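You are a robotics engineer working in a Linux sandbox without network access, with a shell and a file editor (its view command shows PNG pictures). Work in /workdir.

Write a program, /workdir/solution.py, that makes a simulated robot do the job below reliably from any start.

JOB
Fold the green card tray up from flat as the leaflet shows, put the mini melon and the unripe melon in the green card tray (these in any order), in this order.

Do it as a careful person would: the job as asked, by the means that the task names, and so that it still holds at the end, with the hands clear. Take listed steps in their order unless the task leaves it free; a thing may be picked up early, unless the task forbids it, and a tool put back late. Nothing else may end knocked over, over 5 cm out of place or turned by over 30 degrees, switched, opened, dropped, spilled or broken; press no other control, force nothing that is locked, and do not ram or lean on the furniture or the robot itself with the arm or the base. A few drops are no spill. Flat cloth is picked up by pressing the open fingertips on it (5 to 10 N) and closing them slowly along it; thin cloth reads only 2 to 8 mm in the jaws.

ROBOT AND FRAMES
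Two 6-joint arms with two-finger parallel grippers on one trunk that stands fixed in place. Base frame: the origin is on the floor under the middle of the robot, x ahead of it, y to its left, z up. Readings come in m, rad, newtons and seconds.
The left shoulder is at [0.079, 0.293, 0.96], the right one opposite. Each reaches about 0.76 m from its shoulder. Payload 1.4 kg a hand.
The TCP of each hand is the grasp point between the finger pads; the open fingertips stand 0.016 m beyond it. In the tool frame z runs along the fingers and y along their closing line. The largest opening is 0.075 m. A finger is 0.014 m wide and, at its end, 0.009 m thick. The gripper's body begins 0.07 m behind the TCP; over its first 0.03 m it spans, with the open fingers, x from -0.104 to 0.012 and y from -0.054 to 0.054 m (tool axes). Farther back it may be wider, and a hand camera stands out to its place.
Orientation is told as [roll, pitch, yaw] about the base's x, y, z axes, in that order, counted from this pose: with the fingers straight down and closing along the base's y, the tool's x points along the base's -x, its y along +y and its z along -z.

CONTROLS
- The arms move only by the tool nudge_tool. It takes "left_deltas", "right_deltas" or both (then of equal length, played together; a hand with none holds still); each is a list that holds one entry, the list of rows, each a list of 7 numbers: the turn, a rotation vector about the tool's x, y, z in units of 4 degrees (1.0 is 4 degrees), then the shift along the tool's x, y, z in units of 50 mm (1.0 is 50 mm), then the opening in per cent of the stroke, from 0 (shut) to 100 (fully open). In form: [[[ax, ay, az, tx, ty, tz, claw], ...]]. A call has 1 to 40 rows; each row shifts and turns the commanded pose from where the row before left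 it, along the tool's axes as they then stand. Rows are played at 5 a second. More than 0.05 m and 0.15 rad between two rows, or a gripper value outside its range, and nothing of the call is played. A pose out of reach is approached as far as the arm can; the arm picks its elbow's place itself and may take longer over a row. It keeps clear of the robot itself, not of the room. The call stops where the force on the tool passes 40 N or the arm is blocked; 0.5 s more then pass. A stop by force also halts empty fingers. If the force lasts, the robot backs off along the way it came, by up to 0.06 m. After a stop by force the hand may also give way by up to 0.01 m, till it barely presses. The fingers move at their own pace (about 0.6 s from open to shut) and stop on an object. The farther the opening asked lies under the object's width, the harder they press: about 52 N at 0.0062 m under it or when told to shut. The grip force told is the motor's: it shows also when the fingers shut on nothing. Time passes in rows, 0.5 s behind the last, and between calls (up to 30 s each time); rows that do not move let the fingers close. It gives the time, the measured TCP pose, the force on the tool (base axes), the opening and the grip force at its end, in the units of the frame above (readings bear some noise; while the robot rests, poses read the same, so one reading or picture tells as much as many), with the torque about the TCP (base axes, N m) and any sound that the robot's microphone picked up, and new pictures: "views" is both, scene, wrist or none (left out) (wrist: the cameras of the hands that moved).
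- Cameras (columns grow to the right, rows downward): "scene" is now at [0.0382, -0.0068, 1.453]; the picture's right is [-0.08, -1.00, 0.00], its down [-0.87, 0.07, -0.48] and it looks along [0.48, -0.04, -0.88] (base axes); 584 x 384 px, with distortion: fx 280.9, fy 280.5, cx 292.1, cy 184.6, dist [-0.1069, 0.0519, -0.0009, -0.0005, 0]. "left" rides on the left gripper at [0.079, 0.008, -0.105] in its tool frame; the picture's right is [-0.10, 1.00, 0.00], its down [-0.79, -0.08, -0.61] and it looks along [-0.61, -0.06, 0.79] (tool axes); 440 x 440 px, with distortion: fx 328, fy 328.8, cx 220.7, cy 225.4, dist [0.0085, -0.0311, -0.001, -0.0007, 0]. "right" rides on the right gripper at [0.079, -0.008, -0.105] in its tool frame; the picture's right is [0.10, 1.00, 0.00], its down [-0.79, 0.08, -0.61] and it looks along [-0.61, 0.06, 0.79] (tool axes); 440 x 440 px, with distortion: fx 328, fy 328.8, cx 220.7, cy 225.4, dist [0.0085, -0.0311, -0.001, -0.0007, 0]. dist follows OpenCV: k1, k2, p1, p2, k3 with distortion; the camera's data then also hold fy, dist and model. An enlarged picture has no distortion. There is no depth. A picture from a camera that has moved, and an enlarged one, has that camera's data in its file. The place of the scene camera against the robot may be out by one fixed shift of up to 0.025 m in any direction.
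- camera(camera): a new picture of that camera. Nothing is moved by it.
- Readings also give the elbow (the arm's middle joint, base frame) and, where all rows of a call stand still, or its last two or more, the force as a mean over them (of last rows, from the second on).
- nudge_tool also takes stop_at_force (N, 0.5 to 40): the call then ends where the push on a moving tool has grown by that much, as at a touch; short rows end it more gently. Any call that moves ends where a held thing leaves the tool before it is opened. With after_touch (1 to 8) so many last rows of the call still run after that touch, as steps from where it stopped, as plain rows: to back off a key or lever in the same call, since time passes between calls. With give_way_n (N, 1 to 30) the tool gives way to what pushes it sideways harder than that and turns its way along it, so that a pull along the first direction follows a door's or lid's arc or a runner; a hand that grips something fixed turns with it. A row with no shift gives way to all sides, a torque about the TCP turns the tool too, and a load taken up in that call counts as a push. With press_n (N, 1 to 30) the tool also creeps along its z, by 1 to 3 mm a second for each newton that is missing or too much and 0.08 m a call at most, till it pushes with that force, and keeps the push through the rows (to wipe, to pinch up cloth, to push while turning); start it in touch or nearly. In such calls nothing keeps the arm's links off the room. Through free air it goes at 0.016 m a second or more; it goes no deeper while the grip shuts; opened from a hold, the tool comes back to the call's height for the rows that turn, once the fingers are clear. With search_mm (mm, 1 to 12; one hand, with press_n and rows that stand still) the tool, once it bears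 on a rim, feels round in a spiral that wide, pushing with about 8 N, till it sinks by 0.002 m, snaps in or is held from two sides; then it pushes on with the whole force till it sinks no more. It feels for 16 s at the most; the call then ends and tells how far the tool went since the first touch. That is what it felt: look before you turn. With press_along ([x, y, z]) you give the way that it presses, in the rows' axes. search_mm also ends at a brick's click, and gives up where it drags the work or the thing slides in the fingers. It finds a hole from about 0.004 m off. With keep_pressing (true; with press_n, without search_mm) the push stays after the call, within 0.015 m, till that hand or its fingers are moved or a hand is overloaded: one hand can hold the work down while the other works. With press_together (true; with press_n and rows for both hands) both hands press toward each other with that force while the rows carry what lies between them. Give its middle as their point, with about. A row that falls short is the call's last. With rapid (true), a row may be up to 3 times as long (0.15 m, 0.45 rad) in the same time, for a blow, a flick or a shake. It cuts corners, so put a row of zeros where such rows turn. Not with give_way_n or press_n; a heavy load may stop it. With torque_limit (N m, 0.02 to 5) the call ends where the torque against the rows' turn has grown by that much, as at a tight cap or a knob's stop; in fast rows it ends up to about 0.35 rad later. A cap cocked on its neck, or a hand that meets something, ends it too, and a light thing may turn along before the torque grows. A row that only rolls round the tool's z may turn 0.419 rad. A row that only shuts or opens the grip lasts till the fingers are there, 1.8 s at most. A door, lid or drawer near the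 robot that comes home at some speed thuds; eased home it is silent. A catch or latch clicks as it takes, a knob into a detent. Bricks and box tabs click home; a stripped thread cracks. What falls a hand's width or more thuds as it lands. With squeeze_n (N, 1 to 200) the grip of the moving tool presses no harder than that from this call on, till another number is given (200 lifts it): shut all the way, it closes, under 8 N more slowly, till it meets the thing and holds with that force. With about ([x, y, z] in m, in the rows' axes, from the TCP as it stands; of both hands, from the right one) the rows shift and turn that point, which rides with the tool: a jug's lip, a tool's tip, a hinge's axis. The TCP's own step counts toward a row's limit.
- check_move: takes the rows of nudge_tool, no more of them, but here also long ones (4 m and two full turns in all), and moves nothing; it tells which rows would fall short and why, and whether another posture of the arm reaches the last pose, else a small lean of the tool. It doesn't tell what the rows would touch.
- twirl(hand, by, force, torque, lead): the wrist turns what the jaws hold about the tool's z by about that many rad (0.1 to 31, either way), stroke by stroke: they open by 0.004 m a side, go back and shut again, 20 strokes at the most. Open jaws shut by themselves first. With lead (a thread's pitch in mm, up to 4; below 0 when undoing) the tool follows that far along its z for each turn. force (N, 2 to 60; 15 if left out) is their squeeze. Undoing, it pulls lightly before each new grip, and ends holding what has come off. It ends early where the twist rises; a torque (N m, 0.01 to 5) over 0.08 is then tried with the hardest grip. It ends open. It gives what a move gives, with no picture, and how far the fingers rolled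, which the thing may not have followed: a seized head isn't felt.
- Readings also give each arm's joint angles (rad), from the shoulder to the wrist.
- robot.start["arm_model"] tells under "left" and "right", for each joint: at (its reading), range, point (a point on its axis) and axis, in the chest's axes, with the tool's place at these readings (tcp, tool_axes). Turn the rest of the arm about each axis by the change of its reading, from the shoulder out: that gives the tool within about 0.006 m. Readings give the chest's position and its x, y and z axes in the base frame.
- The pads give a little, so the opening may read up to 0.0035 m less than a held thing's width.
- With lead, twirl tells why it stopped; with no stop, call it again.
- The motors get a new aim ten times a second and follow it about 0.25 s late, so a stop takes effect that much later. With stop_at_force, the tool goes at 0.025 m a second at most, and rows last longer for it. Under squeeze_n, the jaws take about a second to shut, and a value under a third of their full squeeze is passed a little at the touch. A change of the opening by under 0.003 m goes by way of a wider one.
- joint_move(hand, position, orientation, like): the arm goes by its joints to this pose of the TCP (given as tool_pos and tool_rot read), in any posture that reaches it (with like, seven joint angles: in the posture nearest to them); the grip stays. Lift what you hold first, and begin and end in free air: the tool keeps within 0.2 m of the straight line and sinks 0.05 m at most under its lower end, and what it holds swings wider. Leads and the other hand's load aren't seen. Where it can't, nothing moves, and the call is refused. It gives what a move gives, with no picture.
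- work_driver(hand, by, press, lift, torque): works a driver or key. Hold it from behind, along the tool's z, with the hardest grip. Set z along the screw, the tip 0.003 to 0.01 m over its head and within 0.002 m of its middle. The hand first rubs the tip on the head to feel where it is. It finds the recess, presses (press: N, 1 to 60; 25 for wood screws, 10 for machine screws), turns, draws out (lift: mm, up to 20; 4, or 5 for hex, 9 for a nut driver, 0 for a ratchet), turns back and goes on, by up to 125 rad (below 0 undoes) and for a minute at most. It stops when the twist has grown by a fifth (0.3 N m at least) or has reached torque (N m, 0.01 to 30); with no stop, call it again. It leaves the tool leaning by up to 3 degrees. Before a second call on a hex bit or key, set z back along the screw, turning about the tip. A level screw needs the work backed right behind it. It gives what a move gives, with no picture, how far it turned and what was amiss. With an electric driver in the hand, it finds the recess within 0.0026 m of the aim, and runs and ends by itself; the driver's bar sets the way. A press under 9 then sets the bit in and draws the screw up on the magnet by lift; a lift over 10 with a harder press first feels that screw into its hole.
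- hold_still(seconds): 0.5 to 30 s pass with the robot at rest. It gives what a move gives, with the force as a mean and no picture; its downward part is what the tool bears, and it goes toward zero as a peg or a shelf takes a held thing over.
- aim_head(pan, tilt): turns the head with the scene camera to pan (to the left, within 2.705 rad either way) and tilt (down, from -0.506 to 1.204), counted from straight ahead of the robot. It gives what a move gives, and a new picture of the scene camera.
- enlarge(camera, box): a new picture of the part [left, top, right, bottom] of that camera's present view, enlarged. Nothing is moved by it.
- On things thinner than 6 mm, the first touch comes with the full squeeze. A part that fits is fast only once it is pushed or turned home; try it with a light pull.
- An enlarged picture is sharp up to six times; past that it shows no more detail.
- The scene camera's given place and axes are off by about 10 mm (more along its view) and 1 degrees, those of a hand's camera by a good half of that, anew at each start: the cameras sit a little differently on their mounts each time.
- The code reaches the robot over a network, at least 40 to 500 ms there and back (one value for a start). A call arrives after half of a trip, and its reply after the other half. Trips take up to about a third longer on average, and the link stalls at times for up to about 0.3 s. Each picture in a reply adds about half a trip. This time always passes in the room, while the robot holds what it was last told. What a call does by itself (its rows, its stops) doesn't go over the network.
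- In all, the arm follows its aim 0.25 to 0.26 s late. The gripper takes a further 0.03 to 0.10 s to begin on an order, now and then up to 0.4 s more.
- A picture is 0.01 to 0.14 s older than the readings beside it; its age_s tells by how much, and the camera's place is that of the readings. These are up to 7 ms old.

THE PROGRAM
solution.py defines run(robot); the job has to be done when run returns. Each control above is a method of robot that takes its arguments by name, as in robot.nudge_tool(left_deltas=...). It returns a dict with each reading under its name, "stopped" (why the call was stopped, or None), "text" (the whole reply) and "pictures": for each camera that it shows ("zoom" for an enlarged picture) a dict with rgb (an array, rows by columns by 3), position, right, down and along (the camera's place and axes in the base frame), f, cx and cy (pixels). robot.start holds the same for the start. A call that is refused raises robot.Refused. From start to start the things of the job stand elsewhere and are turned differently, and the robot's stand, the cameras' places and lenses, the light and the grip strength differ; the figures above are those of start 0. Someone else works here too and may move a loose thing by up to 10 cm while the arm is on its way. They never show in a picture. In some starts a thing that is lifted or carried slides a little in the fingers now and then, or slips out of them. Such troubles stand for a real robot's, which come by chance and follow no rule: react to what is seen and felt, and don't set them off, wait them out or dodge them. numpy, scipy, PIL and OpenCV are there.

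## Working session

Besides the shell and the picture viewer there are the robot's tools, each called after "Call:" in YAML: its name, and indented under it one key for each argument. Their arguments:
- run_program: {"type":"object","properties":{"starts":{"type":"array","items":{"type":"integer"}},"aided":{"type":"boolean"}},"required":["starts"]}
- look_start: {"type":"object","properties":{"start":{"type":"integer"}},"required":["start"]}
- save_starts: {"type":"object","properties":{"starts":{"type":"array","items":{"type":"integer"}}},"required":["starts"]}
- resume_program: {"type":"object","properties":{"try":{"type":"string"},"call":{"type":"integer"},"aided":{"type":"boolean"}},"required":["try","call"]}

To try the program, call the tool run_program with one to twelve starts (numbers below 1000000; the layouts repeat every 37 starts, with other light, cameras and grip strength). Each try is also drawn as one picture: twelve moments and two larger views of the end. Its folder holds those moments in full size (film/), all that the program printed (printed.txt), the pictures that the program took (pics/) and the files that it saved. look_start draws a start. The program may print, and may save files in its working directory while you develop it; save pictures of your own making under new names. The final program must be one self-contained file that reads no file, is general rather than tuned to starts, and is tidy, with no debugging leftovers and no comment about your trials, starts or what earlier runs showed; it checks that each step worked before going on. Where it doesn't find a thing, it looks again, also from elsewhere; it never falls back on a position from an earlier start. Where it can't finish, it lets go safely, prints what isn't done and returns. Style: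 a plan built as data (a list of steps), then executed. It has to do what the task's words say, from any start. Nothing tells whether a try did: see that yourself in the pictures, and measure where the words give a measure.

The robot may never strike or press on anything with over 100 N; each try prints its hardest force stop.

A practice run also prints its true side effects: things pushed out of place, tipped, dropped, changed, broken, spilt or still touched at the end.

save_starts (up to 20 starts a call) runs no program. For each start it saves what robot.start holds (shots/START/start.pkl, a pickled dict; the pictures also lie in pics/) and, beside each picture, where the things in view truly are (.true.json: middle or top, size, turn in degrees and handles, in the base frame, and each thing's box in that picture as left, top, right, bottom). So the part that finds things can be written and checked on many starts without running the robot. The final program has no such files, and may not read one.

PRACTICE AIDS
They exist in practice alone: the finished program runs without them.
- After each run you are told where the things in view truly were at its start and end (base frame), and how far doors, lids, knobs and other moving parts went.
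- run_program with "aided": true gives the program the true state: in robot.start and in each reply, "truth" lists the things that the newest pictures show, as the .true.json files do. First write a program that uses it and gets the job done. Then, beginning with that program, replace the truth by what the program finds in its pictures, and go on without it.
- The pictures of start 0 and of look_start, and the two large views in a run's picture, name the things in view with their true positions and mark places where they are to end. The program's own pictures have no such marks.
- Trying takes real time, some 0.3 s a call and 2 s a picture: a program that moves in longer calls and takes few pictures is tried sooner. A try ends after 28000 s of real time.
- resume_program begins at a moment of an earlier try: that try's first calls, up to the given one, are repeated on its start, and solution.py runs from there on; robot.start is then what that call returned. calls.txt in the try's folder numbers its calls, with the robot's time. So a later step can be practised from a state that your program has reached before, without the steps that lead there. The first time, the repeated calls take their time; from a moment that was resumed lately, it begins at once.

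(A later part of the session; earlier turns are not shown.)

```bash
cd /workdir && wc -l src/*.py dev.py mock.py
```

```text
   233 src/a_arm.py
    94 src/b_tray.py
    98 src/c_rig.py
   423 src/d_plan.py
   395 src/e_see.py
   510 src/f_steps.py
   125 src/g_run.py
   118 dev.py
    66 mock.py
  2062 total
```

```bash
cd /workdir && cat src/a_arm.py src/b_tray.py
```

```text
"""Folds a roll-end card tray up from its flat blank and puts two melons into it."""
from collections import Counter
from contextlib import suppress
from dataclasses import dataclass, field, replace
from functools import partial
from itertools import islice, product
from typing import Callable

import cv2
import numpy as np
from scipy.optimize import least_squares
from scipy.spatial.transform import Rotation

# ------------------------------------------------------------------ geometry
# Vectors lie along an array's last axis, so most functions here take one item or many.

UP = np.array([0.0, 0.0, 1.0])
TOOL_DOWN = np.diag([-1.0, 1.0, -1.0])
TABLE = 0.740


class StepFailed(Exception):
    """A step could not be carried out."""


def each(values):
    """Numbers, made ready to scale as many vectors."""
    return np.asarray(values)[..., None]


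def dot(a, b):
    return (a * b).sum(-1)


def length(v):
    return np.linalg.norm(v, axis=-1)


def unit(v):
    return v / each(length(v))


def turn(vector):
    """Rotation matrix of a rotation vector."""
    return cv2.Rodrigues(np.asarray(vector, float))[0]


def turn_vector(matrix):
    return Rotation.from_matrix(matrix).as_rotvec()


def heading(angle):
    return np.stack([np.cos(angle), np.sin(angle), np.zeros_like(angle)], -1)


def axes(z, x):
    """Tool axes with the fingers along z and the camera's side as near to x as can be."""
    z = unit(z)
    x = unit(x - z * each(dot(x, z)))
    return np.stack([x, np.cross(z, x), z], -1)


# ------------------------------------------------------------------ the arms

ARMS = ("left", "right")
OTHER = {"left": "right", "right": "left"}
MIRROR = {"left": -1, "right": 1}
ARM_BASE = {"left": np.array([0.06, 0.3, 0.96]), "right": np.array([0.06, -0.3, 0.96])}
SHOULDER, UPPER_ARM, FOREARM, WRIST, ELBOW_BEND = 0.02, 0.264, 0.2523, 0.0741, 0.24
WRIST_TO_TCP = np.array([0.0441, 0.0, 0.1662])
JOINT_LOW = np.array([-2.583, -1.536, ELBOW_BEND + 0.1, -1.536, 0.035, -2.01])
JOINT_HIGH = np.array([3.019, 2.059, 3.054, 1.536, 3.107, 2.01])
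JOINT_STIFFNESS = np.array([200.0, 200.0, 200.0, 20.0, 20.0, 20.0])
FINGERTIP = np.array([0.0, 0.0, 0.016])
FINGER_WIDTH, FINGER_THICKNESS, FULL_OPENING = 0.014, 0.009, 0.075


@dataclass
class Pose:
    """Place and axes of a hand's TCP, and the opening of its jaws."""
    p: np.ndarray
    R: np.ndarray
    opening: float = 0.0

    def shifted(self, by):
        return Pose(self.p + by, self.R, self.opening)

    def opened(self, opening):
        return Pose(self.p, self.R, opening)

    @property
    def tip(self):
        return self.p + self.R @ FINGERTIP


def joints_for(arm, pose):
    """The six joint angles that give a pose; not numbers where it is too far."""
    wrist = pose.p - pose.R @ WRIST_TO_TCP - ARM_BASE[arm]
    swing = np.arctan2(wrist[..., 1], wrist[..., 0])
    out, z = heading(swing), pose.R[..., 2]
    yaw = np.arcsin(np.clip(dot(z, heading(swing + np.pi / 2)), -1, 1))
    pitch = np.arctan2(dot(z, out), z[..., 2]) % (2 * np.pi)
    ahead = dot(wrist, out) - SHOULDER - WRIST * np.sin(pitch)
    above = wrist[..., 2] - WRIST * np.cos(pitch)
    cosine = (ahead ** 2 + above ** 2 - UPPER_ARM ** 2 - FOREARM ** 2) / (2 * UPPER_ARM * FOREARM)
    elbow = np.arccos(np.where(np.abs(cosine) <= 1, cosine, np.nan))
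    shoulder = np.arctan2(ahead, above) - np.arctan2(FOREARM * np.sin(elbow), UPPER_ARM + FOREARM * cosine)
    unrolled = out * each(np.cos(pitch)) - UP * each(np.sin(pitch))
    roll = np.arctan2(-dot(unrolled, pose.R[..., 1]), dot(unrolled, pose.R[..., 0]))
    m = MIRROR[arm]
    return np.stack([m * swing, shoulder, elbow + ELBOW_BEND, pitch - shoulder - elbow - ELBOW_BEND,
                     np.pi / 2 - m * yaw, m * roll], -1)


def joint_room(q):
    """How far the nearest joint is from the end of its range."""
    return np.nan_to_num(np.minimum(q - JOINT_LOW, JOINT_HIGH - q).min(-1), nan=-1.0)


def spare_reach(q):
    """About how much farther the arm could stretch."""
    return 0.0645 * ((q[..., 2] - ELBOW_BEND) ** 2 - (JOINT_LOW[2] - ELBOW_BEND) ** 2)


def chain(arm, q, opening=0.0):
    """The pose at these joint angles, with a point on each joint's axis and the axes."""
    m, q = MIRROR[arm], np.moveaxis(q, -1, 0)
    out, side = heading(m * q[0]), heading(m * q[0] + np.pi / 2)

    def link(angle):
        return out * each(np.sin(angle)) + UP * each(np.cos(angle))

    pitch, yaw, roll = q[1] + q[2] + q[3], each(m * (np.pi / 2 - q[4])), each(m * q[5])
    shoulder = ARM_BASE[arm] + SHOULDER * out
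    elbow = shoulder + UPPER_ARM * link(q[1])
    wrist = elbow + FOREARM * link(q[1] + q[2] - ELBOW_BEND)
    centre = wrist + WRIST * link(pitch)
    unrolled, z = link(pitch + np.pi / 2), link(pitch) * np.cos(yaw) + side * np.sin(yaw)
    R = axes(z, unrolled * np.cos(roll) + np.cross(z, unrolled) * np.sin(roll))
    return (Pose(centre + R @ WRIST_TO_TCP, R, opening),
            np.stack([shoulder - SHOULDER * out, shoulder, elbow, wrist, centre, centre]),
            np.stack([m * np.cross(out, side), side, side, side, m * unrolled, m * z]))


def pushing_joints(arm, pose, force):
    """The aim under which the soft joints hold this pose and push with the fingertips."""
    q = joints_for(arm, pose)
    _, points, directions = chain(arm, q)
    return q + np.moveaxis(dot(directions, np.cross(pose.tip - points, force)), 0, -1) / JOINT_STIFFNESS


def pushing(arm, pose, force):
    q = pushing_joints(arm, pose, force)
    return pose if np.isnan(q).any() else chain(arm, q, pose.opening)[0]


def raised(arm, q, height):
    """Joint angles on the way up till the fingertips are this high: straight up, else by the shoulder alone."""
    way, pose = [q], chain(arm, q)[0]
    while pose.tip[2] < height and len(way) < 12:
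        q = joints_for(arm, pose.shifted(UP * 0.025))
        way.append(q if joint_room(q) > 0.05 else way[-1] - [0, 0.05, 0, 0, 0, 0])
        pose = chain(arm, way[-1])[0]
    return way


def joint_way(corners):
    """Joint angles in small steps along straight lines between the corners."""
    way = [corners[0]]
    for a, b in zip(corners, corners[1:]):
        count = int(np.ceil(np.abs((b - a) / [0.08, 0.08, 0.1, 0.12, 0.12, 0.13]).max()))
        way += [a + (b - a) * (k + 1) / count for k in range(count)]
    return np.array(way)


def ball_row(start, end, radius, count):
    centres = np.linspace(start, end, count, axis=-2)
    return np.concatenate([centres, np.full_like(centres[..., :1], radius)], -1)


FINGER_BALLS = np.vstack([ball_row((0, 0.0045, 0.010), (0, 0.0045, -0.012), 0.007, 3),
                          ball_row((-0.008, 0.0085, -0.025), (-0.008, 0.0135, -0.06), 0.014, 3),
                          ball_row((-0.02, 0.0075, -0.018), (-0.09, 0.0135, -0.06), 0.012, 5)])
HAND_BALLS = np.vstack([FINGER_BALLS, FINGER_BALLS * [1, -1, 1, 1],
                        *(ball_row((-0.089, y, -0.085), (-0.003, y, -0.085), 0.017, 5) for y in (-0.039, 0, 0.039)),
                        ball_row((0.02, 0, -0.1), (0.06, 0, -0.105), 0.008, 4), [[0.083, 0, -0.11, 0.02]],
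                        ball_row((-0.044, 0, -0.11), (-0.044, 0, -0.166), 0.036, 3)])
FINGERS_END, HAND_END = 2 * len(FINGER_BALLS), len(HAND_BALLS)
BALL_SIDES = np.sign(HAND_BALLS[:, 1]) * (np.arange(HAND_END) < FINGERS_END)


def arm_balls(arm, q, opening):
    """Balls (x, y, z, radius) that fill the arm: first the fingers, then the hand's body and the links."""
    pose, (_, shoulder, elbow, wrist, centre, _), directions = chain(arm, q)
    local = HAND_BALLS[:, :3] + each(each(opening) * BALL_SIDES) * [0, 0.5, 0]
    hand = pose.p[..., None, :] + local @ np.swapaxes(pose.R, -1, -2)
    along = unit(wrist - elbow)
    knee = elbow + 0.06 * (along * np.sin(ELBOW_BEND) + np.cross(along, directions[1]) * np.cos(ELBOW_BEND))
    return np.concatenate([np.concatenate([hand, np.ones_like(hand[..., :1]) * HAND_BALLS[:, 3:]], -1),
                           ball_row(centre, centre - 0.072 * MIRROR[arm] * directions[4], 0.036, 3),
                           ball_row(centre, wrist, 0.04, 3), ball_row(wrist, knee, 0.04, 8),
                           ball_row(knee, elbow, 0.051, 2), ball_row(elbow, shoulder, 0.04, 7)], -2)


def gap_between(a, b):
    """The least gap of each set of balls in a to the set b."""
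    square = each(dot(a[..., :3], a[..., :3])) + dot(b[:, :3], b[:, :3]) - 2 * a[..., :3] @ b[:, :3].T
    return (np.sqrt(np.maximum(square, 0)) - a[..., 3:] - b[:, 3]).min((-2, -1))


def any_nearer(gap, a, b):
    """For each set of balls in a and each in b, whether they come nearer than the gap; distance^2 - radii^2 is one product."""
    def terms(balls, more):
        centres, radii = balls[..., :3], balls[..., 3:] + more
        return centres, radii, each(dot(centres, centres)) - radii ** 2, radii ** 0

    centres, radii, rest, one = terms(a, gap)
    first, second = (np.concatenate(row, -1).reshape(-1, 6).astype(np.float32) for row in ([-2 * centres, -2 * radii, one, rest], terms(b, 0)))
    return (first @ second.T).reshape(*a.shape[:2], -1).min(1).reshape(len(a), *b.shape[:2]).min(2) < 0


def overhang(R, lead):
    """The angle by which the leading side of the shut fingers hangs over; a card's edge sticks under it."""
    edges = R @ np.array([(x, y, -1) for x in (0, -1) for y in (-0.27, 0.27)]).T
    return np.arctan2(lead @ edges, UP @ edges).max(-1)


def touching(point, R, lead, thickness):
    """The pose in which a fingertip this thick reaches down to a point's height and, along lead, just up to it."""
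    below, ahead = (each(np.abs(way @ R[..., :2]) @ [FINGER_WIDTH / 2, thickness / 2]) for way in (UP, lead))
    return Pose(point - R @ FINGERTIP + UP * below - lead * ahead, R, np.zeros(R.shape[:-2]))


# ------------------------------------------------------------------ the tray
# Tray axes: u along its length, v across, h up. A side is -1 or +1 along u (an end) or v (a long wall).

CARD = 0.003
SIDES = (-1, 1)
HALF_LENGTH, HALF_WIDTH, EAR_HINGE = 0.1233, 0.069, 0.120
WALL, OUTER, STRIP, INNER = 0.0634, 0.063, 0.0068, 0.0595
EAR_OUTLINE = np.array([(0, 0.0025), (0.062, 0.0025), (0.062, 0.047), (0.039, 0.059), (0, 0.0617)])
KEPT_SHARE = 0.6  # of the angle to which a crease is held for a while
CREASES = ([("wall", s) for s in SIDES] + [("ear", e, s) for e in SIDES for s in SIDES]
           + [(name, e) for name in ("outer", "inner") for e in SIDES])


def rectangle(depth, half_width):
    return np.array([(0, -half_width), (depth, -half_width), (depth, half_width), (0, half_width)])


@dataclass
class Tray:
    """Place of the tray and the angle of each crease; "inner" is the sum of an end wall's two top creases."""
    x: float
    y: float
    yaw: float
    angles: dict = field(default_factory=lambda: dict.fromkeys(CREASES, 0.0))

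    @classmethod
    def of(cls, numbers):
        return cls(*numbers[:3], dict(zip(CREASES, numbers[3:])))

    def numbers(self):
        return np.array([self.x, self.y, self.yaw, *(self.angles[crease] for crease in CREASES)])

    def way(self, u, v, h=0.0):
        c, s = np.cos(self.yaw), np.sin(self.yaw)
        return np.array([c * u - s * v, s * u + c * v, h])

    def at(self, u, v, h=0.0):
        return self.way(u, v, h) + [self.x, self.y, TABLE]

    def local(self, point):
        d = point - self.at(0, 0)
        return np.array([d @ self.way(1, 0), d @ self.way(0, 1), d[2]])

    def folded(self, changes):
        return Tray(self.x, self.y, self.yaw, {**self.angles, **changes})

    def degrees(self, *crease):
        return np.degrees(self.angles[crease])

    def distance_to(self, other):
        """About how far the corners of the floor lie from the other's."""
        return np.hypot(self.x - other.x, self.y - other.y) + 0.12 * abs(self.yaw - other.yaw)

    def toward(self, goal, share):
        here = np.array([self.x, self.y, self.yaw])
        return Tray(*here + share * (np.array([goal.x, goal.y, goal.yaw]) - here), self.angles)

    def panels(self):
        """For each panel: a point on its hinge, the way away from the hinge, the way along it, and its outline."""
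        found = {"floor": (self.at(-HALF_LENGTH, 0, CARD / 2), self.way(1, 0), self.way(0, 1),
                           rectangle(2 * HALF_LENGTH, HALF_WIDTH))}
        for s in SIDES:
            angle = self.angles["wall", s]
            rising, inward = self.way(0, s * np.cos(angle), np.sin(angle)), self.way(0, -s * np.sin(angle), np.cos(angle))
            hinge = self.at(0, s * HALF_WIDTH, CARD / 2)
            found["wall", s] = hinge, rising, self.way(1, 0), rectangle(WALL, EAR_HINGE)
            for e in SIDES:
                angle = self.angles["ear", e, s]
                found["ear", e, s] = (hinge + self.way(e * EAR_HINGE, 0),
                                      self.way(e, 0) * np.cos(angle) + inward * np.sin(angle), rising, EAR_OUTLINE)
        for e in SIDES:
            hinge, angle = self.at(e * HALF_LENGTH, 0, CARD / 2), self.angles["outer", e]
            for name, depth, half in (("outer", OUTER, 0.0705), ("strip", STRIP, 0.0645), ("inner", INNER, 0.0645)):
                rising = self.way(e * np.cos(angle), 0, np.sin(angle))
                found[name, e] = hinge, rising, self.way(0, 1), rectangle(depth, half)
                hinge, angle = hinge + depth * rising, angle + self.angles["inner", e] / 2
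        return found

    def corners(self):
        return np.vstack([hinge + outline @ [rising, along] for hinge, rising, along, outline in self.panels().values()])

    def room_for(self, balls, ignoring=()):
        """Each ball's gap to the nearest panel that is not ignored."""
        gaps = []
        for name, (hinge, rising, along, outline) in self.panels().items():
            if name not in ignoring:
                local = (balls[..., :3] - hinge) @ np.column_stack([rising, along, np.cross(rising, along)])
                gaps.append(length(local - np.clip(local, [*outline.min(0), 0], [*outline.max(0), 0])))
        return np.min(gaps, 0) - balls[..., 3] - CARD / 2


HANDY_PLACE = Tray(0.42, 0.03, np.radians(-80))  # where both arms reach all round the tray
```

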